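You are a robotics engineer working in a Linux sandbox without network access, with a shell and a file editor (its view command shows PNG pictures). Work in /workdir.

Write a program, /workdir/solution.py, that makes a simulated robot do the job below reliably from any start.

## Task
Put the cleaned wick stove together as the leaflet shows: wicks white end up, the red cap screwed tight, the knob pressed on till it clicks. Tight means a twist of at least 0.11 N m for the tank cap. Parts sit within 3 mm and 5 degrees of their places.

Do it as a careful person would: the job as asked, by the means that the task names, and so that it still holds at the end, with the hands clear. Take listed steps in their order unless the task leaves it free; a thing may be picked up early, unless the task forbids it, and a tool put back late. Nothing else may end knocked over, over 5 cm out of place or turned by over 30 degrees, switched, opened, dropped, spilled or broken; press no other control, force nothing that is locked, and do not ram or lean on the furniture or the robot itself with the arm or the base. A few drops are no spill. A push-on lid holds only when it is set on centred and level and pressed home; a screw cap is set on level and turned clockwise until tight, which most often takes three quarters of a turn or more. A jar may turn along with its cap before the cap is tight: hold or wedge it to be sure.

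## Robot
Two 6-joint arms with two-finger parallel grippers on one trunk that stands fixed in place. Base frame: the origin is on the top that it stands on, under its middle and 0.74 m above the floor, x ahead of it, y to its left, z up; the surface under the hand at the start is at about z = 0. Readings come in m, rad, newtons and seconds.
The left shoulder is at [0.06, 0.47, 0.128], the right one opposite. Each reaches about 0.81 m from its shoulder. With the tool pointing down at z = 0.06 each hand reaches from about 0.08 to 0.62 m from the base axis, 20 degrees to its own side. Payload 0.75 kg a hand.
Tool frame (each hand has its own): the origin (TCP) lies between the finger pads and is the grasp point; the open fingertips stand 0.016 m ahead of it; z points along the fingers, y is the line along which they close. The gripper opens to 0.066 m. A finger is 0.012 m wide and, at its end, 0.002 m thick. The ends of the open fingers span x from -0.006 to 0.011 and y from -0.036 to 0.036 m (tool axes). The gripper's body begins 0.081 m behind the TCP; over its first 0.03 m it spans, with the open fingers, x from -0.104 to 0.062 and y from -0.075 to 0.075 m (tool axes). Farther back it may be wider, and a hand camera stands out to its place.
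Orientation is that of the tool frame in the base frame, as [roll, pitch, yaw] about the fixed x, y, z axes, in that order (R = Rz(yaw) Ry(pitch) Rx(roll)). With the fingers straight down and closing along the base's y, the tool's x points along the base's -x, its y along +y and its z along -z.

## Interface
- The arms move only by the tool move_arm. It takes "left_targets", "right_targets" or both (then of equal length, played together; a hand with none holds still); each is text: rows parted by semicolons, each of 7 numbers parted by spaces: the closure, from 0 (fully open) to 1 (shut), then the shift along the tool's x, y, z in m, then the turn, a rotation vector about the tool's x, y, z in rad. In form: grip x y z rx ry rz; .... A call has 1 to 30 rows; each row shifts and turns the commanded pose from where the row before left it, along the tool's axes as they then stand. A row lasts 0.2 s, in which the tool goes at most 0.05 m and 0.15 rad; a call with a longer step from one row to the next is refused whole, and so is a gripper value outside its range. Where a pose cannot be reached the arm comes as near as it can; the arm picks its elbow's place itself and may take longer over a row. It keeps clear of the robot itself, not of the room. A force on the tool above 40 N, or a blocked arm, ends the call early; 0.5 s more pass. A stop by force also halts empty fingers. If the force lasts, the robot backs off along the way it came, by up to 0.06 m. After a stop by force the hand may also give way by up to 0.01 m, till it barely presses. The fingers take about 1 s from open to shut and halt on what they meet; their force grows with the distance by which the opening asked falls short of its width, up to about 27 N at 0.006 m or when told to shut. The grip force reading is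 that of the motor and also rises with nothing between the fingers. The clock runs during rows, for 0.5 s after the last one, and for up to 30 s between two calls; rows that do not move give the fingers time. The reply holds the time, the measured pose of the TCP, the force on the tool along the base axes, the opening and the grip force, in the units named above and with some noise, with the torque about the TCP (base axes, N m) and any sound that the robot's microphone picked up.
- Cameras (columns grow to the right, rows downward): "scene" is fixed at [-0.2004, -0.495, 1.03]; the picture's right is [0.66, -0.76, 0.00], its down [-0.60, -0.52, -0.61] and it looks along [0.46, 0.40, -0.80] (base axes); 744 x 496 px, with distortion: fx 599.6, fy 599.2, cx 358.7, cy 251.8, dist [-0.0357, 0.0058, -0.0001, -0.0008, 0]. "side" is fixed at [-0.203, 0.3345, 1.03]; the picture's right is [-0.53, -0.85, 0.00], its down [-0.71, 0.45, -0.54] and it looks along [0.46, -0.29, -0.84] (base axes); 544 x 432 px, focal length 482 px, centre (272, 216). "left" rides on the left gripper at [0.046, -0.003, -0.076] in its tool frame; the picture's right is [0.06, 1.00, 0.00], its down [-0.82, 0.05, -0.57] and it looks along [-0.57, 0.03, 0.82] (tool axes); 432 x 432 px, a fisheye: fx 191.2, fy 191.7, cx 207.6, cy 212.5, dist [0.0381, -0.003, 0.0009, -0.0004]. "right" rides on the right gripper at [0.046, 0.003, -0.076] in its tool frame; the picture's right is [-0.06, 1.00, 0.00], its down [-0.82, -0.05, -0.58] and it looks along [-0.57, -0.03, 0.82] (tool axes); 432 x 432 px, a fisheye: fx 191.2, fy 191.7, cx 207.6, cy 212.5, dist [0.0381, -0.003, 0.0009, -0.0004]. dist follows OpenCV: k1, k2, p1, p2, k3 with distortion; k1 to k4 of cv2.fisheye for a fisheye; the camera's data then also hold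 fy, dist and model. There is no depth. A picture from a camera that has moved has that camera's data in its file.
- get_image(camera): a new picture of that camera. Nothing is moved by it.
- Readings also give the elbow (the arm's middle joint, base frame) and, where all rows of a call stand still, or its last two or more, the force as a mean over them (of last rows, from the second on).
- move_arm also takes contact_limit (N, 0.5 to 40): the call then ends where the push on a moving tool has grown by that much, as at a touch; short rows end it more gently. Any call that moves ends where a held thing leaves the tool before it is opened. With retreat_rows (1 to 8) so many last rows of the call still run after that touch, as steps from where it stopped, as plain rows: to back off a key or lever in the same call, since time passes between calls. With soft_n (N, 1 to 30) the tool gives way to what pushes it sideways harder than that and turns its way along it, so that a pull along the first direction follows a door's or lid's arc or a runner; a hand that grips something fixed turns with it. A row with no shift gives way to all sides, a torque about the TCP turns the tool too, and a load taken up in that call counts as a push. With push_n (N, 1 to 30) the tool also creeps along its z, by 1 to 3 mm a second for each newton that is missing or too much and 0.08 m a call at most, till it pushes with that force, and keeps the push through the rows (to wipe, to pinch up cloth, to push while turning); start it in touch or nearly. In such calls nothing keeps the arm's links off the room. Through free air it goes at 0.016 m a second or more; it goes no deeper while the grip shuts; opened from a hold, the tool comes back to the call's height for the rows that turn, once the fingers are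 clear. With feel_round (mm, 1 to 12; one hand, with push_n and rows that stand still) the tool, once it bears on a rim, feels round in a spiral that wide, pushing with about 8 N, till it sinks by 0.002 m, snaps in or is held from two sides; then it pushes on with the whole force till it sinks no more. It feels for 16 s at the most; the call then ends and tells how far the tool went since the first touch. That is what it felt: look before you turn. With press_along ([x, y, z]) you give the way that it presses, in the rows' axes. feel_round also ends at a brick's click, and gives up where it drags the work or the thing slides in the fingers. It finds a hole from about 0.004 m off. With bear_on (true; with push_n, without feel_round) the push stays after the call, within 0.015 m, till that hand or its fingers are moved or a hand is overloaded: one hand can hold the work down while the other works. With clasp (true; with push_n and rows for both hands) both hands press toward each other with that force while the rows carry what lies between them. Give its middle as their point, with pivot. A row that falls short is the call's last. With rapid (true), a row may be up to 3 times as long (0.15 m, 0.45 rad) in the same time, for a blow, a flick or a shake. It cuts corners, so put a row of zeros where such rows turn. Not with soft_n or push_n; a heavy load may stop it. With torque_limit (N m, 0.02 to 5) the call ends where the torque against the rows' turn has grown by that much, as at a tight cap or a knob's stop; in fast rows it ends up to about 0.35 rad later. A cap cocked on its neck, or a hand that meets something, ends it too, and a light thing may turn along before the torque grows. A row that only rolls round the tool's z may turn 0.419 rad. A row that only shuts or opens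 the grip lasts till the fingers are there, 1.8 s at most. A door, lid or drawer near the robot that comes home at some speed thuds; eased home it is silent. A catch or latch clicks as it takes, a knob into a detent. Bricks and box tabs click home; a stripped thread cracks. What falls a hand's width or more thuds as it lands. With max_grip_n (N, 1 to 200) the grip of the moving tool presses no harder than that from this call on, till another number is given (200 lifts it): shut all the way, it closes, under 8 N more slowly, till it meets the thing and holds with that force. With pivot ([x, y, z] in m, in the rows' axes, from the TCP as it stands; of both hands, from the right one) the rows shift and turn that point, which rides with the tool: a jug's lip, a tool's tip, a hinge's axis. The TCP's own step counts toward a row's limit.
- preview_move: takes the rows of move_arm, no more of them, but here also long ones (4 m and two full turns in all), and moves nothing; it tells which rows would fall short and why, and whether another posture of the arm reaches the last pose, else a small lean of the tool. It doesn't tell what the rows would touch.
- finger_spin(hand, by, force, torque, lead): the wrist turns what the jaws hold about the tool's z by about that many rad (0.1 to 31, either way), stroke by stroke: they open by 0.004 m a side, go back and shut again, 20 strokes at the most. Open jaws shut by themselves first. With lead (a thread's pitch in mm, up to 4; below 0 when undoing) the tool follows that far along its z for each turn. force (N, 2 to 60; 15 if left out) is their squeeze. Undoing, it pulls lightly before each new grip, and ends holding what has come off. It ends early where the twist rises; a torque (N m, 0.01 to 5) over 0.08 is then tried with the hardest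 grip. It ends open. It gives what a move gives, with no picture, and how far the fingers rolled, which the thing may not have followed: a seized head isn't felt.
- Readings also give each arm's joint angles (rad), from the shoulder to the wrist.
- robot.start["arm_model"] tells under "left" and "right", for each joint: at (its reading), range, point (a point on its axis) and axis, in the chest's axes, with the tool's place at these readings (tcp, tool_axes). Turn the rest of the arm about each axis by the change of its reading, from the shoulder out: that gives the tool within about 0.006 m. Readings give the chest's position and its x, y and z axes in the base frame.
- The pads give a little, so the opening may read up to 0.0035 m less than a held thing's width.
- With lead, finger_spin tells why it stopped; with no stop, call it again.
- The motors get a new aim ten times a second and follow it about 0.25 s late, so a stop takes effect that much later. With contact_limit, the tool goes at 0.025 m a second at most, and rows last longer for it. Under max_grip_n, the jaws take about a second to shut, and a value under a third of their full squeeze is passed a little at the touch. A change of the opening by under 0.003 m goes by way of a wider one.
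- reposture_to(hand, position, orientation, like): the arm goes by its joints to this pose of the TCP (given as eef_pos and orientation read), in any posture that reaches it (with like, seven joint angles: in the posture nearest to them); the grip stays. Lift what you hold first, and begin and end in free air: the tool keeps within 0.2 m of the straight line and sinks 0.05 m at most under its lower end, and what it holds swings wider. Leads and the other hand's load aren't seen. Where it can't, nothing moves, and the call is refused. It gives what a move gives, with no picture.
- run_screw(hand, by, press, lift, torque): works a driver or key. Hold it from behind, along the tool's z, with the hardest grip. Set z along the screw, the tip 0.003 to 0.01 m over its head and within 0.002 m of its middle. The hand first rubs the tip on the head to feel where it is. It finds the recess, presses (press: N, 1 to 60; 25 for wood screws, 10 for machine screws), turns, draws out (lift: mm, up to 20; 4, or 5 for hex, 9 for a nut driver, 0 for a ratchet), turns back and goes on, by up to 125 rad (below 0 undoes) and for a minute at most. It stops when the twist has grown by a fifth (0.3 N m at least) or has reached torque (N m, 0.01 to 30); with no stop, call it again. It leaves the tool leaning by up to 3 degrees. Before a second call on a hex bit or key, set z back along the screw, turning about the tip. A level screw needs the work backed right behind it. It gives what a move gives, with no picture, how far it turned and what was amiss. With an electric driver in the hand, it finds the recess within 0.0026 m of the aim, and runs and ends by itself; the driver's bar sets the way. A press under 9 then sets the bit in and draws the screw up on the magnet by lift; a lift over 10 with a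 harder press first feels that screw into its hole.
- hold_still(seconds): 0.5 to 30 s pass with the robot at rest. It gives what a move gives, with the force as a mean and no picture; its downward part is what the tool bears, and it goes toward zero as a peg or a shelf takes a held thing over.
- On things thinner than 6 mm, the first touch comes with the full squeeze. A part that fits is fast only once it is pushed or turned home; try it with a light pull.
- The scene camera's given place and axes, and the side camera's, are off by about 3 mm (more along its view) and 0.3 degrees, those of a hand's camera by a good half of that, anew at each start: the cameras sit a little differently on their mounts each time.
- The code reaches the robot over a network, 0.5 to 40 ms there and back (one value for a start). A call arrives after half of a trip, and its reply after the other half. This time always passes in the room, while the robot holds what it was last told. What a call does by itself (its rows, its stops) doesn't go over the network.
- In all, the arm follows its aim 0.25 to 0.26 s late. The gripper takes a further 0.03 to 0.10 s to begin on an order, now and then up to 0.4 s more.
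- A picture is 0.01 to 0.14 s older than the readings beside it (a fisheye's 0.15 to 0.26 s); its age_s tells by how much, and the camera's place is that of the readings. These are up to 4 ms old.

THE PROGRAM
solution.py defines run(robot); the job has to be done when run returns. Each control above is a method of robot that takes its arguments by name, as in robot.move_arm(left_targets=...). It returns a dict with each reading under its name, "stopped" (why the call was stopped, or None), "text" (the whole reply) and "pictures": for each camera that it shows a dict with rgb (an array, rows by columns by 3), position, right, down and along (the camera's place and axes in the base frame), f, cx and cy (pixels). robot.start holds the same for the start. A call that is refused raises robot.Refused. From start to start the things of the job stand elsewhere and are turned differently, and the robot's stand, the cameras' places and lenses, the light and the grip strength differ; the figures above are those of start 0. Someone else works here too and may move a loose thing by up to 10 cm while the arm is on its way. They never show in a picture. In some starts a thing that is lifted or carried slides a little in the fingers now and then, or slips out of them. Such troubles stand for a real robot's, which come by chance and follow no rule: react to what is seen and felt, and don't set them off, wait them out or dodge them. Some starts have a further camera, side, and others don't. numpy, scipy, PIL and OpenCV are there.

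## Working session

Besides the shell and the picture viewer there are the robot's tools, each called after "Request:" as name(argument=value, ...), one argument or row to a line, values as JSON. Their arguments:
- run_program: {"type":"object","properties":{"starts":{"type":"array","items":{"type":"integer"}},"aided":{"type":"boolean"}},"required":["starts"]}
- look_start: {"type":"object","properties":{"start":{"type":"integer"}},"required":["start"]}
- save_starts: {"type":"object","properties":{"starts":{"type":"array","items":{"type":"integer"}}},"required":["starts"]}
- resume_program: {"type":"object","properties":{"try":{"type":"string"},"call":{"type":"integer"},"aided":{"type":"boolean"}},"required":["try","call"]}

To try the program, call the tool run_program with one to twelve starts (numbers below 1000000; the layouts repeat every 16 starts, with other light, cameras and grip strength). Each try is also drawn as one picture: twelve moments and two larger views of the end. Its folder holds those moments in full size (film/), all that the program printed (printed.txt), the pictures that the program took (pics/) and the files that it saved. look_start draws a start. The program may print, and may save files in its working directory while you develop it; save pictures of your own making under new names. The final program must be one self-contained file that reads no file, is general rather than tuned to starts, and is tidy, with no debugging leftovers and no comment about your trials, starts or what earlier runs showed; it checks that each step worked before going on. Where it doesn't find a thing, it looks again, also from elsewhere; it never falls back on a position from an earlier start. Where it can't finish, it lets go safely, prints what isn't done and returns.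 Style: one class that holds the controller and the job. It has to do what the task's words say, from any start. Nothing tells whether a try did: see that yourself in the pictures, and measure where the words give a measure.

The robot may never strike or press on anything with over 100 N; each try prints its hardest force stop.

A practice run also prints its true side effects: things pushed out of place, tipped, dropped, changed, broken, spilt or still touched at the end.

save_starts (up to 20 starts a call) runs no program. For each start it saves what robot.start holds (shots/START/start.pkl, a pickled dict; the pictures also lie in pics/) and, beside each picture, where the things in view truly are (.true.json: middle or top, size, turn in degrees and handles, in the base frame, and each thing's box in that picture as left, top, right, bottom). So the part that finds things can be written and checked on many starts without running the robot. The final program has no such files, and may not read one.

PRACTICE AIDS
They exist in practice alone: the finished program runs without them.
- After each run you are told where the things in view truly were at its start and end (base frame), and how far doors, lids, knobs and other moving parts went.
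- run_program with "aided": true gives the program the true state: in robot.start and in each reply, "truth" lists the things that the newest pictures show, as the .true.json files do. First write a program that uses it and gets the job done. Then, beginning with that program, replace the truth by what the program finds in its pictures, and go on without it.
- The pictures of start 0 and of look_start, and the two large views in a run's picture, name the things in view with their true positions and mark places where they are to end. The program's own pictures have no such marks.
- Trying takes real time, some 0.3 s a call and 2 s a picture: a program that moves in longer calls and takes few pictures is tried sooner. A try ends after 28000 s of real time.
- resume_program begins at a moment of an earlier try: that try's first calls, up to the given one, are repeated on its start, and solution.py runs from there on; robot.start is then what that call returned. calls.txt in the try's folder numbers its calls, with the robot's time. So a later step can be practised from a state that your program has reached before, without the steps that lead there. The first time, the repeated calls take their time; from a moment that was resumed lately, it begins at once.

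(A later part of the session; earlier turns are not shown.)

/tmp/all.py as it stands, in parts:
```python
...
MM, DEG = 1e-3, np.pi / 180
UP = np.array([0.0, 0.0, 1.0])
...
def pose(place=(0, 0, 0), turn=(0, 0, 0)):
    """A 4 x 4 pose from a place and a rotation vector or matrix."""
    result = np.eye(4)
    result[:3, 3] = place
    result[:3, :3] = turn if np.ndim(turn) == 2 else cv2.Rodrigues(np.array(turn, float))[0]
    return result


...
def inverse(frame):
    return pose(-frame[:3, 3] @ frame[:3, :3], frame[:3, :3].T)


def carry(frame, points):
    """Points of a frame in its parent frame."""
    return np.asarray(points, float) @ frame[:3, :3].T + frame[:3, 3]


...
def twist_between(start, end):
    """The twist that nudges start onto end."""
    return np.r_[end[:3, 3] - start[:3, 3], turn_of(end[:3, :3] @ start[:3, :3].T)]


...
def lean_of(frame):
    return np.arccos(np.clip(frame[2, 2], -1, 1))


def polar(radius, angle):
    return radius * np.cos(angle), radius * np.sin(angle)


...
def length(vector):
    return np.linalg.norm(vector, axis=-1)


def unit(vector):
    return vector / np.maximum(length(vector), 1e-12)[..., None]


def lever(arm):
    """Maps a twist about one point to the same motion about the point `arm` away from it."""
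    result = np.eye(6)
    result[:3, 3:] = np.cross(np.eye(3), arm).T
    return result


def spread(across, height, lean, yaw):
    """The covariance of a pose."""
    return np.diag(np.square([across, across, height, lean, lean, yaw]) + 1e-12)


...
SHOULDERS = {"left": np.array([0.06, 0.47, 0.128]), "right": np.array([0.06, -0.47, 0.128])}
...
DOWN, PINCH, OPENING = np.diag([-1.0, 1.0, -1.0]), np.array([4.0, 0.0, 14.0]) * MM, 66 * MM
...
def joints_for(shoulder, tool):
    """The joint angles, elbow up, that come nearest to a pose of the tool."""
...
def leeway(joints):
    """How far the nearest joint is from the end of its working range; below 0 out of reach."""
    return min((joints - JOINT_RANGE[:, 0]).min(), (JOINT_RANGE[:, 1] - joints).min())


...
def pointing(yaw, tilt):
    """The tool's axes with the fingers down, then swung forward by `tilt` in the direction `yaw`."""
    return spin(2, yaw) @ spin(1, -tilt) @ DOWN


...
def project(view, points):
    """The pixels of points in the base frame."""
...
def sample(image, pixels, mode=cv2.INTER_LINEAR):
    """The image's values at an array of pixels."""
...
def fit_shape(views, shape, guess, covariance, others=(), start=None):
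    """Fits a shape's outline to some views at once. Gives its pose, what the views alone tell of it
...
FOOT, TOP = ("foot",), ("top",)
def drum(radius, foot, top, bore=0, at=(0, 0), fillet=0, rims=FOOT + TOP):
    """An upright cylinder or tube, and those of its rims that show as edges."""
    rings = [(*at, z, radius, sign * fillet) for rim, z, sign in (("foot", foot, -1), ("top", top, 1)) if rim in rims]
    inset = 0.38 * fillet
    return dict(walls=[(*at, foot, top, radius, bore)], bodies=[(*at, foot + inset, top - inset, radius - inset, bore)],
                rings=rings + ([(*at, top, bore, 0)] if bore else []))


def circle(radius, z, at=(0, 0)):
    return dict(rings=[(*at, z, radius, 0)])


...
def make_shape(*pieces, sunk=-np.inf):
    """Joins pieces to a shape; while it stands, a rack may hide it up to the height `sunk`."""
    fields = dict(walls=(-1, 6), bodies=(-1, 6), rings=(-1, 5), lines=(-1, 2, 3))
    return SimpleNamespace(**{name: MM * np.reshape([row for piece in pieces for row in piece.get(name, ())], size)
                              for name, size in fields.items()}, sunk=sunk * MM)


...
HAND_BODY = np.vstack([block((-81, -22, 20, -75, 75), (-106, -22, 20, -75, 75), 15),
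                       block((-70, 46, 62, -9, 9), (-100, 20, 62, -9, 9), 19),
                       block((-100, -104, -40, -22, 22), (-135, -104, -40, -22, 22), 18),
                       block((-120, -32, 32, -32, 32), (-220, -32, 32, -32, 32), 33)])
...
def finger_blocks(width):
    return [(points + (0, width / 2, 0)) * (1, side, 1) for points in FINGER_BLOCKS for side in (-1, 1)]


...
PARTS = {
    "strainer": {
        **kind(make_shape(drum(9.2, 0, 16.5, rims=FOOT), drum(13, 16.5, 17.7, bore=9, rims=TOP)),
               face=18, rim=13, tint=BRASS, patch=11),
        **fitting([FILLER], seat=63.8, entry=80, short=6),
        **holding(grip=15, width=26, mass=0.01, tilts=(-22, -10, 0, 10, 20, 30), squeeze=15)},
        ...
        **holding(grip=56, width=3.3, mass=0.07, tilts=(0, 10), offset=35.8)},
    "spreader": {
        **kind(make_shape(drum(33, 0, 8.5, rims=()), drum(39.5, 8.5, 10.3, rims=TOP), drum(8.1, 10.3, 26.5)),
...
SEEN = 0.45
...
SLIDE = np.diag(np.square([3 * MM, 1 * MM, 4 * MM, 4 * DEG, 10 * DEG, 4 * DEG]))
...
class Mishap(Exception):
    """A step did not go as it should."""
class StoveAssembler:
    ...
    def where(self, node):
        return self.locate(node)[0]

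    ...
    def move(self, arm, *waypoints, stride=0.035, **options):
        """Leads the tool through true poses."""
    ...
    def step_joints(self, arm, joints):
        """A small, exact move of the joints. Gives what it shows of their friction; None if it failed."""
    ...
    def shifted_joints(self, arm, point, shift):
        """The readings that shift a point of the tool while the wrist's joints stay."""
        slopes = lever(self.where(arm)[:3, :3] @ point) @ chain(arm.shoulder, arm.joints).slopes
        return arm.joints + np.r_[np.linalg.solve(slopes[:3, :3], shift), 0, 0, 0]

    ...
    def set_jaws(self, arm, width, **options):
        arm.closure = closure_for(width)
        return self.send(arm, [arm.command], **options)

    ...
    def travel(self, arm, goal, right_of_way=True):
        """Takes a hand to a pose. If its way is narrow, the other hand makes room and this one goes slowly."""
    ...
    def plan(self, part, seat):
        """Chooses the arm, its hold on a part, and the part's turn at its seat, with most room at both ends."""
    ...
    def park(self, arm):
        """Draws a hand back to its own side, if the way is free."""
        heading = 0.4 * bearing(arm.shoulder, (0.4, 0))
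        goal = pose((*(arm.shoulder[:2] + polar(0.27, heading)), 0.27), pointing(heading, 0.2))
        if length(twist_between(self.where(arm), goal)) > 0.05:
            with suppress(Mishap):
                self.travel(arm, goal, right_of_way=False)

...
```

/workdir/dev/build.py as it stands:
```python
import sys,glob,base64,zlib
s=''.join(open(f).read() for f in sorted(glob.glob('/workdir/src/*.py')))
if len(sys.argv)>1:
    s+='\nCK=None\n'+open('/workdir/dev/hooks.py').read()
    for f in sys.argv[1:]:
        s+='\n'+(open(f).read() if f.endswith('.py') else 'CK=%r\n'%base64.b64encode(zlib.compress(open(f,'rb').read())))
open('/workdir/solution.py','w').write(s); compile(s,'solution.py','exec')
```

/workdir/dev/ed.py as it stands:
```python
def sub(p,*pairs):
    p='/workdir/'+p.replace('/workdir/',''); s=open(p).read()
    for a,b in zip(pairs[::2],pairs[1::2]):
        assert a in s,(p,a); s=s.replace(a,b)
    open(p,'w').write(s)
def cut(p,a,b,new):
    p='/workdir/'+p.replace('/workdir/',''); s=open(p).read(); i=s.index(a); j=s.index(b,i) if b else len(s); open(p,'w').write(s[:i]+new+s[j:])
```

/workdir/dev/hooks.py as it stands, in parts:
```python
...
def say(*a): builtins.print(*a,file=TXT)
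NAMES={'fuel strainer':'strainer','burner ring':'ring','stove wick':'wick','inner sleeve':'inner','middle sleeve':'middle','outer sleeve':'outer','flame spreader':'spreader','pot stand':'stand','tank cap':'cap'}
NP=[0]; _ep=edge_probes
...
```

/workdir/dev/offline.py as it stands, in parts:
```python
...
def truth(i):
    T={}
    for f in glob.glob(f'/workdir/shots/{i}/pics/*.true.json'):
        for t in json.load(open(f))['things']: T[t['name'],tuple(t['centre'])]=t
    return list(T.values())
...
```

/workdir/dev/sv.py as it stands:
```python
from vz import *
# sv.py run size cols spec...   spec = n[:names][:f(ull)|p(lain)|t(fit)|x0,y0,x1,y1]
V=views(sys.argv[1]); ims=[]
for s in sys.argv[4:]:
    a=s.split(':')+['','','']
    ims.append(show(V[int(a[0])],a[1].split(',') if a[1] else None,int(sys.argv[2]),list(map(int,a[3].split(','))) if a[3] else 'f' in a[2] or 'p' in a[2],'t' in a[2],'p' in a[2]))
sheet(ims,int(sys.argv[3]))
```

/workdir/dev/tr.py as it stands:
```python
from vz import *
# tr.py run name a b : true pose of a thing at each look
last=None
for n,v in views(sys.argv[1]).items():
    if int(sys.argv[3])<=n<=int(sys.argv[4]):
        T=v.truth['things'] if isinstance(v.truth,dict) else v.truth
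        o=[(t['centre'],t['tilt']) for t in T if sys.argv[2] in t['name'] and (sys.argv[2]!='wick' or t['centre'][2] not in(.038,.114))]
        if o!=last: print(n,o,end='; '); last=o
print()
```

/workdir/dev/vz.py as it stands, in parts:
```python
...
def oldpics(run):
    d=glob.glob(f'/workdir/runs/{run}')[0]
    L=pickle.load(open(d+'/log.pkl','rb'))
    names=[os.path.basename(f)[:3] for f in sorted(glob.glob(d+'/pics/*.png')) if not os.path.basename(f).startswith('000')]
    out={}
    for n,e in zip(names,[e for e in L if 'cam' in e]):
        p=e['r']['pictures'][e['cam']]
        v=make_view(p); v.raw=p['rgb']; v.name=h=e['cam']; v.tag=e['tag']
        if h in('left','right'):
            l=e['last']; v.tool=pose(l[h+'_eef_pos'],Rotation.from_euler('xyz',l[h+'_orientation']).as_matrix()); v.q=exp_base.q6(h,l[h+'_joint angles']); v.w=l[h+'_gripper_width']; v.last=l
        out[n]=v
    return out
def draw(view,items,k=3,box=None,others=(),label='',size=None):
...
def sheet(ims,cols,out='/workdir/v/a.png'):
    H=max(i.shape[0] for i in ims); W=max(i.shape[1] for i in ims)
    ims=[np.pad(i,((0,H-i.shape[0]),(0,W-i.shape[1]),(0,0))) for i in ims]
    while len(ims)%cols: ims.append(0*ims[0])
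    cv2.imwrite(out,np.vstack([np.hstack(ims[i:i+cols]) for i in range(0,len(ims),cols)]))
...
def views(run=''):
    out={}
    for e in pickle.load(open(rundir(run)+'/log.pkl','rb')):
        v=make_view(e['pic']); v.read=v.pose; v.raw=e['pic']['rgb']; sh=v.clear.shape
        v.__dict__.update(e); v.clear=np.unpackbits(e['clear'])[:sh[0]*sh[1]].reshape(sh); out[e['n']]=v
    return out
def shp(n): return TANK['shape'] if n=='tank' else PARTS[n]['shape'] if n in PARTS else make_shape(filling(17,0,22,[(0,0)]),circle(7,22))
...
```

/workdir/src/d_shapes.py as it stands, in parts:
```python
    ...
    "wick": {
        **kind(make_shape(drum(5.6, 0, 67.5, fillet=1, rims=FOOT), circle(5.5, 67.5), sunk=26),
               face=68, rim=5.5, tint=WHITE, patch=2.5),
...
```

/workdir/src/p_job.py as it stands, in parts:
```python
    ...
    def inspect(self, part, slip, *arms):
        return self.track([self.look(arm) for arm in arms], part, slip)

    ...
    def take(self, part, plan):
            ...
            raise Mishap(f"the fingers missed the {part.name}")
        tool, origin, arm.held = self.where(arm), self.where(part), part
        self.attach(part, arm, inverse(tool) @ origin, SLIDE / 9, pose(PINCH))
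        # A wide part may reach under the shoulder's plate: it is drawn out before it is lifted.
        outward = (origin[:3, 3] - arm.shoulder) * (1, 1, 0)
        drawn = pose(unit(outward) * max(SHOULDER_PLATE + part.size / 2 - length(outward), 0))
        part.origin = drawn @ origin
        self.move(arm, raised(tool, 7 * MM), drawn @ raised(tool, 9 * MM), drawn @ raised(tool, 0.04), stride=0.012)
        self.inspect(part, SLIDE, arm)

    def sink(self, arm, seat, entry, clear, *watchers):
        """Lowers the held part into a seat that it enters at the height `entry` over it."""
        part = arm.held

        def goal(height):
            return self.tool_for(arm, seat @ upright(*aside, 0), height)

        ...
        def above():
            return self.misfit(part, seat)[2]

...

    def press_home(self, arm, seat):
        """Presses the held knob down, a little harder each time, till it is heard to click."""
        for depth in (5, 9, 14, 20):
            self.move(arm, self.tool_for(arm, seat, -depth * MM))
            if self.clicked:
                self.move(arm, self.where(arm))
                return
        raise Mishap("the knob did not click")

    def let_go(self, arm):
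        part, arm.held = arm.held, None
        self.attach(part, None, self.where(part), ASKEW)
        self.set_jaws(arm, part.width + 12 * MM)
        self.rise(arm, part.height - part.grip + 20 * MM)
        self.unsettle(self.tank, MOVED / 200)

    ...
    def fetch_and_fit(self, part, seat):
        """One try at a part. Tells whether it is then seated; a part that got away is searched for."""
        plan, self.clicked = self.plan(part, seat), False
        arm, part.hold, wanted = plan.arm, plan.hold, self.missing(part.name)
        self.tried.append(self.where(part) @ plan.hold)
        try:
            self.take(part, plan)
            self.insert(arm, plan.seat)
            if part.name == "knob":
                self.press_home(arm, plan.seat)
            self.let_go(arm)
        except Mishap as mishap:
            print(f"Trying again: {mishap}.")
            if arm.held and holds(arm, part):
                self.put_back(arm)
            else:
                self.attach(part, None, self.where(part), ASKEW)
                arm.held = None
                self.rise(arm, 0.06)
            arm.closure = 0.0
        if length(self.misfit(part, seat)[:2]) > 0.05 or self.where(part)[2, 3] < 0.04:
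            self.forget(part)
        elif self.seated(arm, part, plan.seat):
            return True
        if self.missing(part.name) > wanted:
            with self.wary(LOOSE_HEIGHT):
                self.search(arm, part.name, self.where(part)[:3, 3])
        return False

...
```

View /workdir/v/a.png

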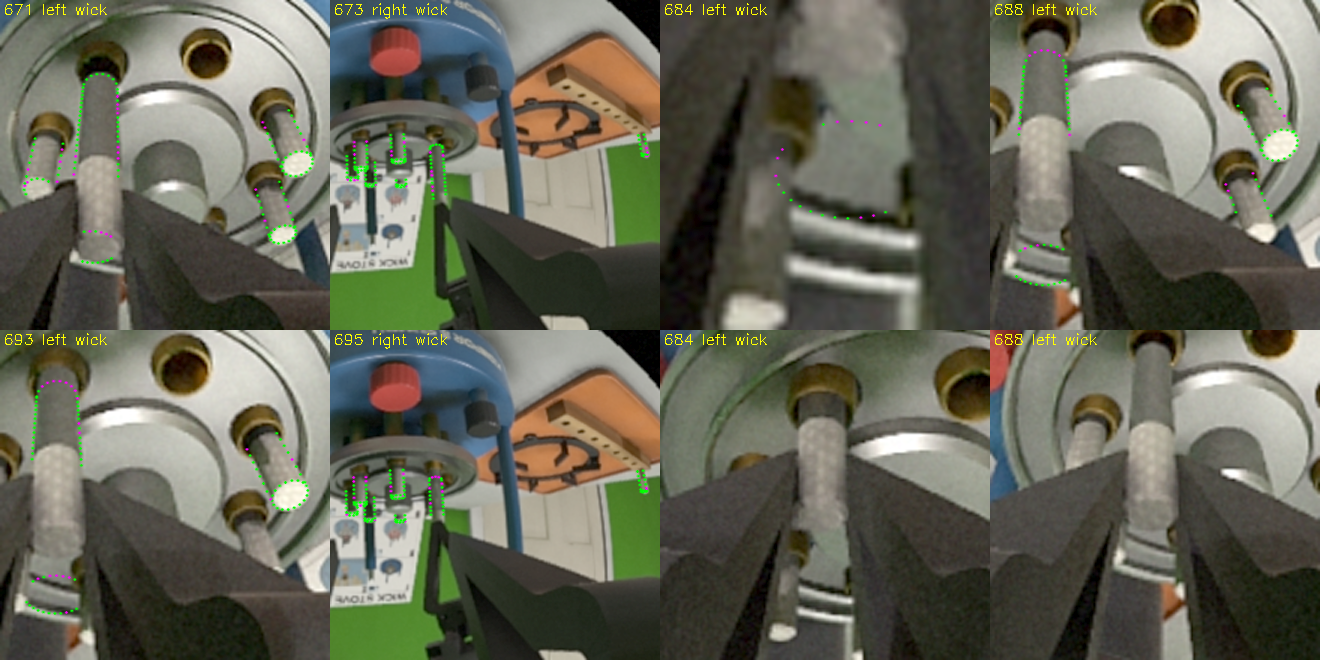

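```bash
cd /workdir/dev && cat > slips.py <<'E'
from vz import *
# slips.py runglob : accepted in-hand slips, with errors before/after against the truth
TN=dict(strainer='strainer',knob='knob',cap='tank cap',ring='ring',wick='stove wick',inner='inner',middle='middle',outer='outer',spreader='spreader',stand='stand')
import collections; out=collections.defaultdict(list); prof=[]
for d in sorted(glob.glob('/workdir/runs/'+sys.argv[1])):
    for n,v in views(os.path.basename(d)).items():
        F=[f for f in v.fits if f[0]==v.tag]
        if len(F)<2 or not v.w<PARTS[v.tag]['width']+.003: continue
        K=PARTS[v.tag]; T=v.truth['things'] if isinstance(v.truth,dict) else v.truth
        a,b=[v.pose@f[2] for f in F[:2]]; gain=F[1][3]-F[0][3]
        if v.tag=='wick' and F[0][3]>.7:
            e=carry(inverse(a),v.pose[:3,3]); z=np.arange(30,62,.25)*MM
            prof.append(sample(v.rgb,project(v,carry(a,np.c_[np.tile(unit(e[:2])*.0056,(len(z),1)),z]))).mean(1))
        if gain<.045 or F[1][3]<.45: continue
        T=[t for t in T if TN[v.tag] in t['name']]
        c=lambda f:carry(f,UP*K['height']/2)
        t=min(T,key=lambda t:length(t['centre']-c(a))) if T else None
        out[v.tag].append((round(gain,2),f"{d[-2:]}/{n} {F[0][3]:.2f} {lean_of(a)/DEG:.0f}>{lean_of(b)/DEG:.0f}={t['tilt'] if t else '?'}"+(f" z{(c(a)[2]-t['centre'][2])/MM:.0f}>{(c(b)[2]-t['centre'][2])/MM:.0f}" if t else '')))
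for k,o in out.items(): print(k,len(o),'; '.join(f'{g} {s}' for g,s in sorted(o)[:int(sys.argv[2])]).replace('0.','.'))
P=np.array(prof); z=30.125+.25*np.diff(P,axis=1).argmax(1); print(len(P),np.percentile(z,[5,25,50,75,95]))
E
python3 slips.py '020_*' 30
```

```text
cap 6 .05 61/164 .67 2>1=0 z-0>-1; .06 49/253 .66 0>1=0 z-0>-0; .06 58/179 .64 0>2=0 z-1>-0; .07 48/176 .67 0>1=0 z-0>-0; .11 62/182 .59 1>1=0 z-0>-0; .13 61/186 .62 1>2=0 z-0>-0
wick 52 .05 48/370 .75 1>2=2 z-2>-1; .05 48/686 .65 1>2=0 z-1>-1; .05 49/505 .60 3>5=2 z-2>-2; .05 54/436 .69 0>2=3 z-3>-3; .05 55/520 .64 2>5=1 z-3>-2; .05 61/708 .43 1>11=1 z24>19; .06 48/510 .51 2>6=0 z-4>-4; .06 52/455 .67 2>4=1 z-1>-2; .06 52/553 .68 1>3=3 z-4>-4; .06 53/465 .81 2>3=0 z0>0; .06 58/685 .50 1>5=0 z-1>-2; .06 59/387 .67 2>4=0 z-1>-1; .06 61/401 .72 0>3=1 z-2>-1; .06 62/488 .65 2>4=1 z0>-0; .06 63/516 .67 1>3=1 z-2>-1; .07 54/474 .67 0>2=3 z-2>-1; .07 61/492 .67 3>5=1 z-1>-1; .07 62/674 .62 0>7=0 z-1>-3; .07 63/565 .52 1>3=1 z-2>-3; .08 54/747 .59 1>3=2 z-2>-3; .08 55/472 .62 1>3=1 z-1>-1; .08 61/539 .63 2>4=0 z-2>-4; .08 61/684 .44 2>9=1 z-1>14; .08 62/398 .72 1>2=1 z-1>-1; .09 48/463 .67 1>4=1 z-0>-1; .09 53/518 .66 0>6=0 z-1>-2; .09 55/428 .54 1>4=1 z-2>-1; .09 55/566 .44 3>9=1 z-4>-1; .09 63/406 .68 3>4=1 z-1>-1; .1 52/412 .69 2>5=2 z-2>-2
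spreader 7 .05 54/831 .55 1>2=1 z-1>-1; .05 58/762 .52 0>2=0 z-1>-1; .05 59/772 .51 1>3=2 z0>0; .13 63/831 .48 1>3=1 z-1>-0; .14 48/768 .48 1>2=1 z-1>-1; .14 55/783 .49 0>3=1 z-2>-1; .19 53/785 .41 0>1=1 z-1>-0
knob 9 .05 49/138 .57 0>7=?; .05 63/130 .69 4>4=?; .06 49/127 .56 0>8=?; .06 59/132 .57 1>2=?; .09 62/131 .56 0>3=?; .1 54/146 .52 1>3=?; .11 58/135 .58 1>3=?; .13 49/205 .43 0>3=?; .17 63/156 .46 0>3=?
ring 7 .05 49/412 .63 0>1=0 z-1>-1; .05 54/328 .53 0>3=2 z-0>1; .07 52/324 .58 0>2=0 z-1>-0; .07 55/329 .61 0>3=1 z-0>-2; .07 59/328 .50 0>2=2 z-1>0; .08 58/323 .53 0>1=1 z1>2; .11 62/349 .54 1>2=0 z-1>-1
outer 4 .05 54/917 .70 0>1=1 z-0>-0; .07 52/876 .61 1>1=1 z0>1; .08 58/849 .55 1>1=1 z-0>0; .14 62/881 .59 0>1=1 z-1>0
strainer 1 .05 62/72 .86 1>3=1 z-1>-1
stand 1 .07 63/940 .47 3>1=1 z-2>0
146 [42.12 42.62 43.38 44.12 44.62]
```

```bash
cd /workdir/dev && cat > wk.py <<'E'
from vz import *
pairs=[]
for d in sorted(glob.glob('/workdir/runs/020_*'))[:9]:
    V=views(os.path.basename(d)); k=0
    for n,v in V.items():
        if v.tag=='wick' and v.w<.012 and n+2 in V and V[n+2].name!=v.name:
            i=min((i for i,t in enumerate(v.things) if t[0]=='wick'),key=lambda i:length(v.things[i][1][:3,3]+.058*UP-carry(v.tool,PINCH)))
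            F=v.things[i][1]
            if F[2,3]<.1: continue
            k+=1
            if k%2: continue
            u=V[n+2]; u.pose=F@inverse(u.things[i][1])@u.pose
            pairs.append(([SimpleNamespace(**{k:getattr(x,k) for k in 'pose focal centre dist fisheye rgb clear grain raw'.split()}) for x in (v,u)],F,[(a,f) for j,(a,f) in enumerate(v.things) if j!=i and a in('tank','ring')]))
pickle.dump(pairs,open('/tmp/pairs.pkl','wb')); print(len(pairs))
ims=[draw(vs[0],[],box=[165,125,255,215],size=260) for vs,F,o in pairs[:30:6]]
for vs,F,o in pairs[:30:6]:
    c=project(vs[1],carry(F,.035*UP)).astype(int); ims.append(draw(vs[1],[],box=[c[0]-28,c[1]-28,c[0]+28,c[1]+28],size=260))
sheet(ims,5)
E
python3 wk.py
```

```text
33
```

View /workdir/v/a.png

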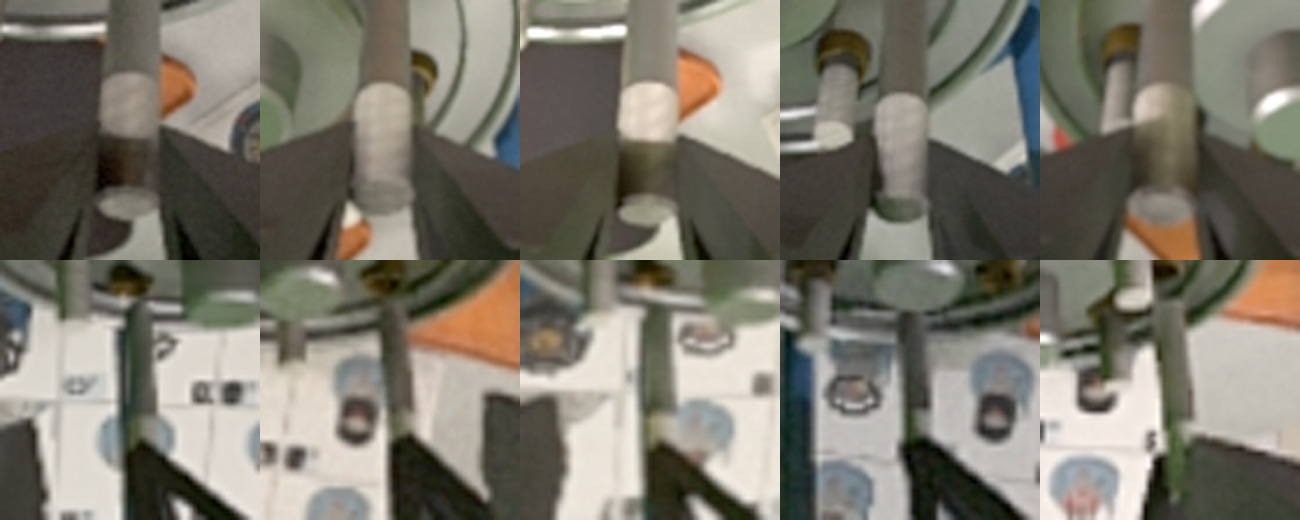

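```bash
cd /workdir/dev && cat > wk2.py <<'E'
from vz import *
pairs=pickle.load(open('/tmp/pairs.pkl','rb'))
def model(r1,r2,zb,zt,rt,fl): return make_shape(drum(r1,0,zb,fillet=fl,rims=FOOT),drum(r2,zb,zt,rims=()),circle(max(r1,r2),zb),circle(rt,zt))
C=spread(.002,.003,.06,0)
def score(S,verbose=False):
    o=[]
    for vs,F,ot in pairs:
        ot=[(shp(a),f) for a,f in ot]; f=fit_shape(vs,S,F,C,ot,F); f=fit_shape(vs,S,F,C,ot,f.pose)
        if verbose:
            g=fit_shape(vs[:1],S,f.pose,lever(-.058*UP)@spread(.003,.004,.15,0)@lever(-.058*UP).T,ot)
            e=unit((vs[0].pose[:3,3]-F[:3,3])*(1,1,0)); d=twist_between(f.pose,g.pose)
            o.append((f.support,g.support,d[:3]@e/MM,d[2]/MM,twist_between(F,f.pose)[2]/MM))
        else: o.append(f.support)
    if verbose: o=np.array(o); print('mean',o.mean(0),'sd',o.std(0),'max',abs(o).max(0))
    else: return np.mean(o)
score(PARTS['wick']['shape'],True)
p=np.array([5.6,5.6,43.4,67.5,5.5,1.]); best=score(model(*p)); print(best)
for step in (1,.5):
  for it in range(2):
    for k,h in enumerate([.2,.2,.8,.8,.3,.6]):
        for sg in (1,-1):
            while True:
                q=p.copy(); q[k]+=sg*h*step
                if q[5]<0: break
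                s=score(model(*q))
                if s<=best: break
                p,best=q,s
  print(p,best)
score(model(*p),True)
E
time python3 wk2.py
```

```text
mean [ 0.67  0.68 -0.12 -0.42  0.57] sd [0.04 0.05 0.74 0.88 0.65] max [0.75 0.76 3.15 3.26 2.04]
0.6691755671644958
[ 5.4  5.6 44.2 67.5  5.8  1.6] 0.6949313156318127
[ 5.4  5.5 44.2 67.5  5.8  1.6] 0.6958265400638302
mean [0.7  0.71 0.2  0.27 0.57] sd [0.03 0.04 0.23 0.38 0.49] max [0.74 0.78 0.73 1.24 1.81]
real	0m36.524s
user	0m36.490s
sys	0m0.188s
```

```bash
cd /workdir/dev && python3 - <<'E'
from ed import *
sub('src/d_shapes.py','''make_shape(drum(5.6, 0, 67.5, fillet=1, rims=FOOT), circle(5.5, 67.5), sunk=26),''','''make_shape(drum(5.45, 0, 68, fillet=1.5, rims=FOOT), circle(5.5, 44.2), circle(5.7, 67.5), sunk=26),''')
E
cat > ins.py <<'E'
from vz import *
import collections,re; out=collections.defaultdict(list)
for d in sorted(glob.glob('/workdir/runs/'+sys.argv[1])):
    if '42' in d: continue
    L=open(d+'/say.txt').read().split('\n'); N=[]
    for i,l in enumerate(L):
        if ' look ' in l and ' at ' in L[i-1] and int(l.split()[0])==int(L[i-1].split()[0])+2:
            j=i+1
            while j<len(L) and ' look ' not in L[j]: j+=1
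            if any('inhand' in x for x in L[i:j]): N.append((int(l.split()[0]),any('again' in x for x in L[i:j])))
    V=views(os.path.basename(d))
    for n,again in N:
        v=V[n]; F=[f for f in v.fits if f[0]==v.tag]
        if not F: out[v.tag].append((0,f'{d[-2:]}/{n} none')); continue
        g=v.pose@F[0][1]; J=lever(g[:3,3]-carry(v.tool,PINCH))@np.kron(np.eye(2),v.tool[:3,:3]); C=J@(SLIDE/9)@J.T+spread(.0003,.0003,.003,.003)
        me=min(range(len(v.things)),key=lambda i:length(v.things[i][1][:3,3]-g[:3,3])+(v.things[i][0]!=v.tag))
        f=fit_shape([v],shp(v.tag),g,C,[(shp(a),T) for i,(a,T) in enumerate(v.things) if i!=me])
        out[v.tag+'!'*again].append((round(f.support,2),f'{d[-2:]}/{n} z{(f.pose-g)[2,3]/MM:.1f} {length(twist_between(g,f.pose)[3:])/DEG:.0f}d',(f.pose-g)[2,3]/MM))
for k,o in out.items(): print(k,len(o),'; '.join(f'{x[0]} {x[1]}' for x in sorted(o)[:12 if '!' in k else 4]),'| dz',np.percentile([x[2] for x in o if len(x)>2],[0,50,100]))
E
(python3 ins.py '018_*' > /tmp/i1) & python3 ins.py '020_*'; wait; cat /tmp/i1; sed -i 's/^score(PARTS.*/score(PARTS["wick"]["shape"],True); sys.exit()/' wk2.py; python3 wk2.py
```

```text
strainer 11 0.58 55/87 z-0.2 0d; 0.61 58/92 z0.1 0d; 0.61 59/86 z0.2 1d; 0.62 54/95 z0.2 0d | dz [-0.41  0.23  0.87]
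knob 12 0.56 49/205 z0.0 4d; 0.59 49/138 z0.3 2d; 0.61 59/132 z-0.6 2d; 0.62 63/156 z-1.1 3d | dz [-1.12 -0.31  0.32]
cap 11 0.68 59/180 z0.6 3d; 0.7 55/171 z-0.0 1d; 0.71 58/179 z-0.6 1d; 0.71 62/182 z0.3 3d | dz [-0.76 -0.04  0.6 ]
ring 11 0.6 58/323 z1.5 1d; 0.6 59/340 z1.4 1d; 0.63 53/332 z3.0 0d; 0.63 61/340 z0.1 0d | dz [-1.33  0.33  3.01]
wick 86 0.48 48/592 z-0.0 2d; 0.53 52/370 z-0.5 1d; 0.54 55/566 z-0.5 1d; 0.56 48/510 z0.2 6d | dz [-1.03 -0.1   1.28]
inner 10 0.61 58/724 z0.4 1d; 0.66 59/742 z0.3 0d; 0.66 62/757 z0.2 1d; 0.68 55/741 z0.0 0d | dz [0.04 0.32 0.66]
spreader 10 0.56 58/762 z-0.1 2d; 0.57 52/771 z-0.1 0d; 0.59 59/783 z-0.4 1d; 0.6 53/785 z-0.1 1d | dz [-0.36 -0.06  0.42]
middle 10 0.64 58/803 z0.6 0d; 0.65 49/927 z0.5 0d; 0.69 53/854 z-0.1 0d; 0.71 59/827 z0.4 0d | dz [-0.12  0.47  0.66]
outer 10 0.63 58/849 z0.6 0d; 0.68 52/876 z0.9 0d; 0.73 62/881 z1.2 0d; 0.74 53/898 z0.7 0d | dz [0.34 0.75 1.16]
stand 10 0.47 58/900 z-0.1 1d; 0.49 48/905 z-0.1 0d; 0.49 54/970 z0.0 0d; 0.5 52/932 z-0.0 1d | dz [-0.17 -0.1   0.03]
wick! 6 0.32 61/723 z1.0 9d; 0.43 61/704 z3.6 5d; 0.67 61/684 z-0.5 1d; 0.69 54/436 z0.1 4d; 0.72 61/380 z0.2 4d; 0.73 54/457 z-1.6 2d | dz [-1.65  0.16  3.63]
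strainer 11 0.48 40/87 z0.9 2d; 0.56 36/111 z-0.3 1d; 0.6 35/86 z0.1 0d; 0.6 37/86 z0.1 1d | dz [-0.4   0.11  0.89]
knob 11 0.57 40/140 z-2.0 5d; 0.59 36/155 z-0.4 1d; 0.64 35/129 z-1.0 3d; 0.65 43/127 z-0.1 0d | dz [-2.02 -0.4  -0.  ]
cap 11 0.65 40/179 z-0.3 1d; 0.69 36/195 z-0.4 1d; 0.7 35/172 z0.2 1d; 0.71 43/167 z0.3 2d | dz [-0.63 -0.02  0.67]
ring 11 0.55 43/302 z1.3 1d; 0.58 39/296 z1.9 1d; 0.61 38/295 z1.2 1d; 0.62 37/306 z0.1 1d | dz [-1.17  1.17  2.99]
wick 88 0 45/539 none; 0.53 40/467 z-0.5 4d; 0.53 40/620 z-0.1 6d; 0.55 40/390 z-0.2 4d | dz [-1.63 -0.16  1.27]
inner 11 0.6 39/687 z0.5 1d; 0.62 43/674 z0.7 0d; 0.64 38/696 z0.6 1d; 0.65 37/678 z0.2 0d | dz [0.18 0.47 0.7 ]
spreader 11 0.5 43/713 z-0.1 2d; 0.53 41/707 z0.2 1d; 0.55 39/724 z0.1 2d; 0.55 47/729 z0.0 2d | dz [-0.17  0.12  0.77]
middle 11 0.63 43/756 z0.1 0d; 0.65 47/769 z0.6 1d; 0.67 39/762 z0.1 0d; 0.68 35/751 z-0.3 0d | dz [-0.34  0.23  0.68]
outer 11 0.66 43/796 z0.7 0d; 0.67 38/816 z1.3 0d; 0.67 45/769 z0.4 0d; 0.68 47/807 z0.8 0d | dz [0.34 0.73 1.25]
stand 11 0.49 35/839 z0.1 0d; 0.51 36/884 z-0.3 0d; 0.51 40/811 z-0.3 0d; 0.51 43/844 z-0.4 0d | dz [-1.02 -0.09  0.36]
strainer! 1 0.64 36/87 z1.3 6d | dz [1.31 1.31 1.31]
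wick! 1 0.75 38/632 z0.5 1d | dz [0.46 0.46 0.46]
mean [0.68 0.7  0.35 0.35 0.6 ] sd [0.04 0.05 0.61 0.52 0.61] max [0.74 0.79 3.46 1.82 1.97]
```

```bash
cd /workdir/dev && python3 - <<'E'
from ed import *
sub('src/d_shapes.py','''make_shape(drum(5.45, 0, 68, fillet=1.5, rims=FOOT), circle(5.5, 44.2), circle(5.7, 67.5), sunk=26),''','''make_shape(drum(5.4, 0, 44.2, fillet=1.6, rims=FOOT), drum(5.5, 44.2, 67.5, rims=FOOT),
                          circle(5.8, 67.5), sunk=26),''')
J='src/p_job.py'
sub(J,'''                self.inspect(part, SLIDE, arm)
                if part.short + 2 * MM < above() < entry - 4 * MM:
                    self.move(arm, goal(part.short - 6 * MM), stride=0.006)
                if above() < part.short + 2.5 * MM:
                    return
''','''                stayed_in_hand = not 0 < self.inspect(part, SLIDE / 9, arm) < 0.9 * SEEN
                if stayed_in_hand and part.short + 2 * MM < above() < entry - 4 * MM:
                    self.move(arm, goal(part.short - 6 * MM), stride=0.006)
                if stayed_in_hand and above() < part.short + 2.5 * MM:
                    return
''','self.press_home(arm, plan.seat)','self.press_home(arm)')
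cut(J,'    def press_home(','    def let_go','''    def press_home(self, arm):
        """Presses the held knob straight down, a little harder each time, till it is heard to click."""
        for depth in (3, 5, 8, 12, 16):
            if not self.clicked:
                self.step_joints(arm, self.shifted_joints(arm, PINCH, -depth * MM * UP))
        if not self.clicked:
            raise Mishap("the knob did not click")

''')
E
./sl.sh 020_start60 66 76 | grep -v "look\|fit" | cut -c1-130; ./sl.sh 020_start49 848 870 | grep -v "look\|fit"; python3 tr.py 020_start49 spreader 800 870; grep -h " look " ../runs/020_start60/say.txt | awk '{printf $1" "}' | cut -c1-120; grep -h " look " ../runs/020_start49/say.txt | awk '$1>830&&$1<875{printf $1" "}'
```

```text
66 found strainer False [array([5.7, 400.7, 1.9])] 
66 ===== strainer left tilt -22 cost 20.31 [5.7 400.7 1.9]
66 travel right [71.4 -216.5 181.3] 24 poses 0.2s worst 0.07
67 travel left [-0.6 394.4 57.1] 9 poses 1.1s worst 0.63
67 travel right [311.0 -370.4 270.0] 29 poses 0.3s worst 0.03
68 travel left [-0.6 394.4 57.1] 9 poses 0.9s worst 0.63
69 >> move_arm None left hand out of reach, approached as far as the arm can: row 22 (row 22: the ar
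73 >> move_arm None left hand out of reach, approached as far as the arm can: row 1 (row 1: the arm 
74 MISHAP the left hand does not get to its place
75 travel left [-43.5 338.3 235.2] 4 poses 0.0s worst 0.00
852 settle 1 . [-1.8 -2.1 -0.5] [-1.4 -0.4 -0.3]
853 >> move_arm None right hand out of reach, approached as far as the arm can: row 2 (row 2: the ar
859 >> reposture_to stopped (right hand): the arm was blocked (hand on the robot's body); the comman
859 settle 3 . [-1.1 -0.1 -4.4] [-1.4 -0.4 -0.3]
863 inhand spreader w=16.6 s=0.60 [1.1 -0.3 0.4] [-0.1 0.1 0.2]
865 travel right [339.4 -68.5 240.4] 24 poses 0.2s worst 0.07
870 inhand spreader w=16.6 s=0.61 [2.3 -0.4 -0.4] [-0.4 -0.7 0.2]
870 at spreader [-0.5 -2.4 35.9] [1.0 0.3 -0.1] F [-3.4 -5.1 -3.5]
803 [([0.188, -0.308, 0.018], 0)]; 835 [([0.187, -0.375, 0.018], 0)]; 863 [([0.188, -0.373, 0.059], 1)]; 868 [([0.333, -0.079, 0.224], 0)]; 
4 7 10 14 17 20 23 26 29 32 35 39 42 45 48 51 55 60 63 66 72 78 81 84 90 96 99 102 108 114 117 120 126 132 135 138 144 1
831 835 840 843 846 850 856 863 865 868 870 874 
```

```bash
cd /workdir/dev && python3 sv.py 020_start60 432 3 60::p 63::p 66::p 72::p 55::p 23::p; grep "=====" ../runs/020_start49/say.txt | grep spreader
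```

```text
831 ===== spreader right tilt 0 cost 0.21 [195.0 -305.8 1.7]
846 ===== spreader right tilt 0 cost 0.27 [195.0 -374.1 2.1]
```

View /workdir/v/a.png

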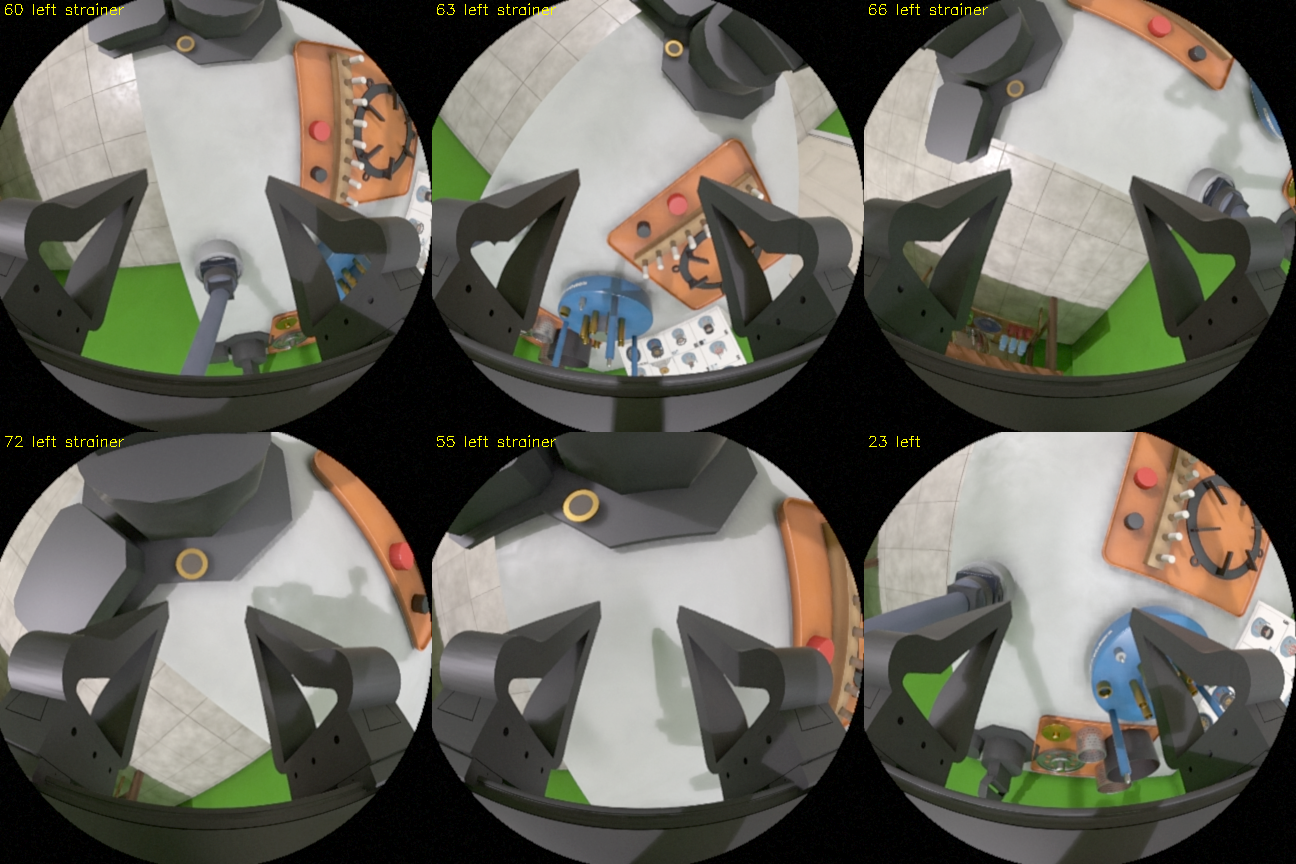

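```bash
cd /workdir && cat > dev/probe.py <<'E'
def script(s):
    arm=s.left; R=s.robot.r; out=[]; rnd=np.random.default_rng(1)
    s.things=[]; s.park(arm); s.set_jaws(arm,.04)
    def prev(Ts,cl):
        rows=[]; c=arm.command
        for T in Ts:
            t=twist_between(c,T); rows.append(' '.join(f'{v:.5f}' for v in (cl,*(t.reshape(2,3)@c[:3,:3]).ravel()))); c=T
        return R.preview_move(left_targets='; '.join(rows))['text']
    for az in (-20,-70,-125):
        a=az*DEG; s.travel(arm,pose((*(arm.shoulder[:2]+polar(.25,a)),.15),pointing(a,-.2)))
        for k in range(300):
            r=rnd.uniform(.085,.19); z=rnd.choice([.015,.02,.03,.06]); tilt=rnd.choice([-45,-30,-22,-10,0,10])*DEG; yaw=a+rnd.uniform(-2.4,2.4)*(1 if tilt>-.3 else .4)
            T=pose((*(arm.shoulder[:2]+polar(r,a)),z),pointing(yaw,tilt))@pose(-PINCH)
            if leeway(joints_for(arm.shoulder,T))<-.2: continue
            try: t=prev([pose((*polar(.22-r,a),.05))@T,T],arm.closure)
            except R.Refused as e: t='REF '+str(e)
            out.append((T,t))
    pickle.dump(out,open('probe.pkl','wb'))
E
python3 dev/build.py dev/probe.py
```

```text
(no output)
```

Request:
run_program(
  starts=[0],
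  aided=true,
)

```text
start 0: the program ran to its end; ended at 41 s after 905 calls; force stops 0; side effects: none; picture: runs/021_start0/film.png
truly, at the start (base frame, m): fuel strainer middle [0.12, -0.015, 0.009], turned 96.0 degrees; burner ring middle [0.271, -0.459, 0.024], turned -90.0 degrees; stove wick middle [0.258, 0.378, 0.038], turned -94.0 degrees; stove wick middle [0.255, 0.344, 0.038], turned -94.0 degrees; stove wick middle [0.253, 0.309, 0.038], turned -94.0 degrees; stove wick middle [0.251, 0.274, 0.038], turned -94.0 degrees; stove wick middle [0.248, 0.239, 0.038], turned -94.0 degrees; stove wick middle [0.246, 0.204, 0.038], turned -94.0 degrees; stove wick middle [0.244, 0.169, 0.038], turned -94.0 degrees; stove wick middle [0.242, 0.134, 0.038], turned -94.0 degrees; inner sleeve middle [0.319, -0.295, 0.039], turned -90.0 degrees; middle sleeve middle [0.458, -0.481, 0.047], turned -90.0 degrees; outer sleeve middle [0.447, -0.325, 0.054], turned -90.0 degrees; flame spreader middle [0.083, -0.135, 0.014], turned -34.0 degrees; pot stand middle [0.399, 0.246, 0.02], turned -94.0 degrees; tank cap middle [0.197, 0.26, 0.013], turned -94.0 degrees
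truly, at the end (base frame, m): fuel strainer middle [0.12, -0.015, 0.009], turned 96.0 degrees; burner ring middle [0.271, -0.459, 0.024], turned -90.0 degrees; stove wick middle [0.258, 0.378, 0.038], turned -94.0 degrees; stove wick middle [0.255, 0.344, 0.038], turned -94.0 degrees; stove wick middle [0.253, 0.309, 0.038], turned -94.0 degrees; stove wick middle [0.251, 0.274, 0.038], turned -94.0 degrees; stove wick middle [0.248, 0.239, 0.038], turned -94.0 degrees; stove wick middle [0.246, 0.204, 0.038], turned -94.0 degrees; stove wick middle [0.244, 0.169, 0.038], turned -94.0 degrees; stove wick middle [0.242, 0.134, 0.038], turned -94.0 degrees; inner sleeve middle [0.319, -0.295, 0.039], turned -90.0 degrees; middle sleeve middle [0.458, -0.481, 0.047], turned -90.0 degrees; outer sleeve middle [0.447, -0.325, 0.054], turned -90.0 degrees; flame spreader middle [0.083, -0.135, 0.014], turned -34.0 degrees; pot stand middle [0.399, 0.246, 0.02], turned -94.0 degrees; tank cap middle [0.197, 0.26, 0.013], turned -94.0 degrees
```

```bash
cd /workdir && python3 - <<'E'
import pickle,glob,re,collections
o=pickle.load(open(sorted(glob.glob('runs/*/probe.pkl'))[-1],'rb')); print(len(o))
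C=collections.Counter(re.sub(r'-?\d+\.?\d*','#',t) for T,t in o)
for k,v in C.most_common(8): print(v,k[:400].replace('\n',' | '))
E
```

```text
900
460 every row is in reach
352 left hand would fall short: row # (row #: the arm would meet the robot's body; short by # m and # rad; no clear posture reaches the last pose from here)
88 left hand would fall short: row # (row #: the arm would meet the robot's body; short by # m and # rad; no clear posture reaches the last pose from here; it does with the tool turned by [#, #, #] rad about the base axes)
```

```bash
cd /workdir/dev && cat > pb.py <<'E'
from vz import *
o=pickle.load(open('/workdir/runs/021_start0/probe.pkl','rb'))
H=np.vstack([HAND_BODY,*finger_blocks(.04)]); S=SHOULDERS['left']*(1,1,0)
P=np.array([carry(T,H)-S for T,t in o]); ok=np.array(['every' in t for T,t in o]); az=np.repeat([0,1,2],300)
R,Z=np.hypot(P[...,0],P[...,1])/MM,P[...,2]/MM
zs=np.arange(-10,260,10); print('z   ',*[f'{z:3d}' for z in zs])
for a in range(3):
    m=ok&(az==a); print('minr',*[f'{R[m][(Z[m]>=z)&(Z[m]<z+10)].min(initial=999):3.0f}' for z in zs])
def gap(F):
    return np.min([np.where((R>r)&(Z>t),np.hypot(R-r,Z-t),np.maximum(R-r,Z-t)).min(1) for t,r in F],0)
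g=gap([(45,113),(85,95),(170,80)]); print('now: ok',np.percentile(g[ok],[0,2,10]),'bad',np.percentile(g[~ok],[90,98,100]))
from scipy.optimize import differential_evolution as de
def f(p): g=gap(p.reshape(-1,2)); return np.log1p(np.exp(np.where(ok,-g,g)/1.5)).sum()
r=de(f,[(10,60),(90,130),(60,130),(50,110),(130,220),(40,110)],seed=0,maxiter=40,popsize=8); g=gap(r.x.reshape(-1,2))
print(r.x,'ok',np.percentile(g[ok],[0,2,10]),'bad',np.percentile(g[~ok],[90,98,100]))
for i in np.argsort(-g*(~ok))[:8]:
    T=o[i][0]; print(az[i],'%.0f'%g[i],(carry(T,PINCH)-S)/MM,joints_for(SHOULDERS['left'],T),o[i][1].split('short by')[1][:24])
for a in range(3):
  for z in (15,20,30): print(a,z,np.sort([length((carry(T,PINCH)-S)[:2])/MM for (T,t),k,b in zip(o,ok,az) if k and b==a and abs(carry(T,PINCH)[2]/MM-z)<1])[:4])
E
python3 pb.py
```

```text
z    -10   0  10  20  30  40  50  60  70  80  90 100 110 120 130 140 150 160 170 180 190 200 210 220 230 240 250
minr 999 999 112 110 111 115 111 107 103 104 100  81  79  80  79  60  60  68  60  69  89 108  89 106  88  89 114
minr 999 999  93 100 103 110 106 104 104  85  96  77  74  76  71  77  58  58  69  58  97  90  94  99  85  89  81
minr 999 999 110 110 109 112 112 118 111 111  86  85  74  74  84  74  78  79  86  83 100 119 102  95  97  91 113
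now: ok [-20.07  -7.62   0.86] bad [-2.15  9.73 30.69]
[ 10.   130.    86.89 107.51 152.97  61.24] ok [-14.58  -2.08   2.92] bad [-2.9   2.31 18.52]
2 19 [ -94.06 -134.34   20.  ] [-2.64  0.17  2.35  0.35  1.35  0.28]  0.012 m and 0.0 rad; no
2 15 [ -83.44 -119.16   30.  ] [-2.59  0.12  2.37  0.27  1.4   0.23]  0.014 m and 0.0 rad; no
2 15 [ -80.08 -114.37   30.  ] [-2.51  0.13  2.36  0.21  1.41  0.18]  0.005 m and 0.0 rad; no
2 6 [ -75.21 -107.41   30.  ] [-2.58  0.1   2.41  0.24  1.39  0.2 ]  0.024 m and 0.0 rad; no
2 5 [ -80.67 -115.21   20.  ] [-2.55  0.16  2.38  0.24  1.37  0.19]  0.016 m and 0.0 rad; no
2 5 [ -93.24 -133.16   15.  ] [-2.01 -0.33  2.65 -0.19  0.92  2.25]  0.003 m and 0.0 rad; no
2 4 [ -76.33 -109.01   30.  ] [-2.31 -0.41  2.65  0.08  1.06  0.37]  0.006 m and 0.0 rad; no
2 3 [ -70.3 -100.4   20. ] [-2.34 -0.21  2.59  0.1   1.14  0.18]  0.005 m and 0.0 rad; no
0 15 [121.5  130.43 130.43 130.8 ]
0 20 [123.01 123.33 123.41 129.2 ]
0 30 [117.98 136.29 140.86 141.98]
1 15 [102.02 109.   116.66 117.01]
1 20 [108.48 113.89 120.31 122.58]
1 30 [119.73 122.23 123.92 124.38]
2 15 [122.93 126.34 126.35 131.32]
2 20 [124.57 127.27 138.88 142.51]
2 30 [121.11 129.28 132.82 136.77]
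```

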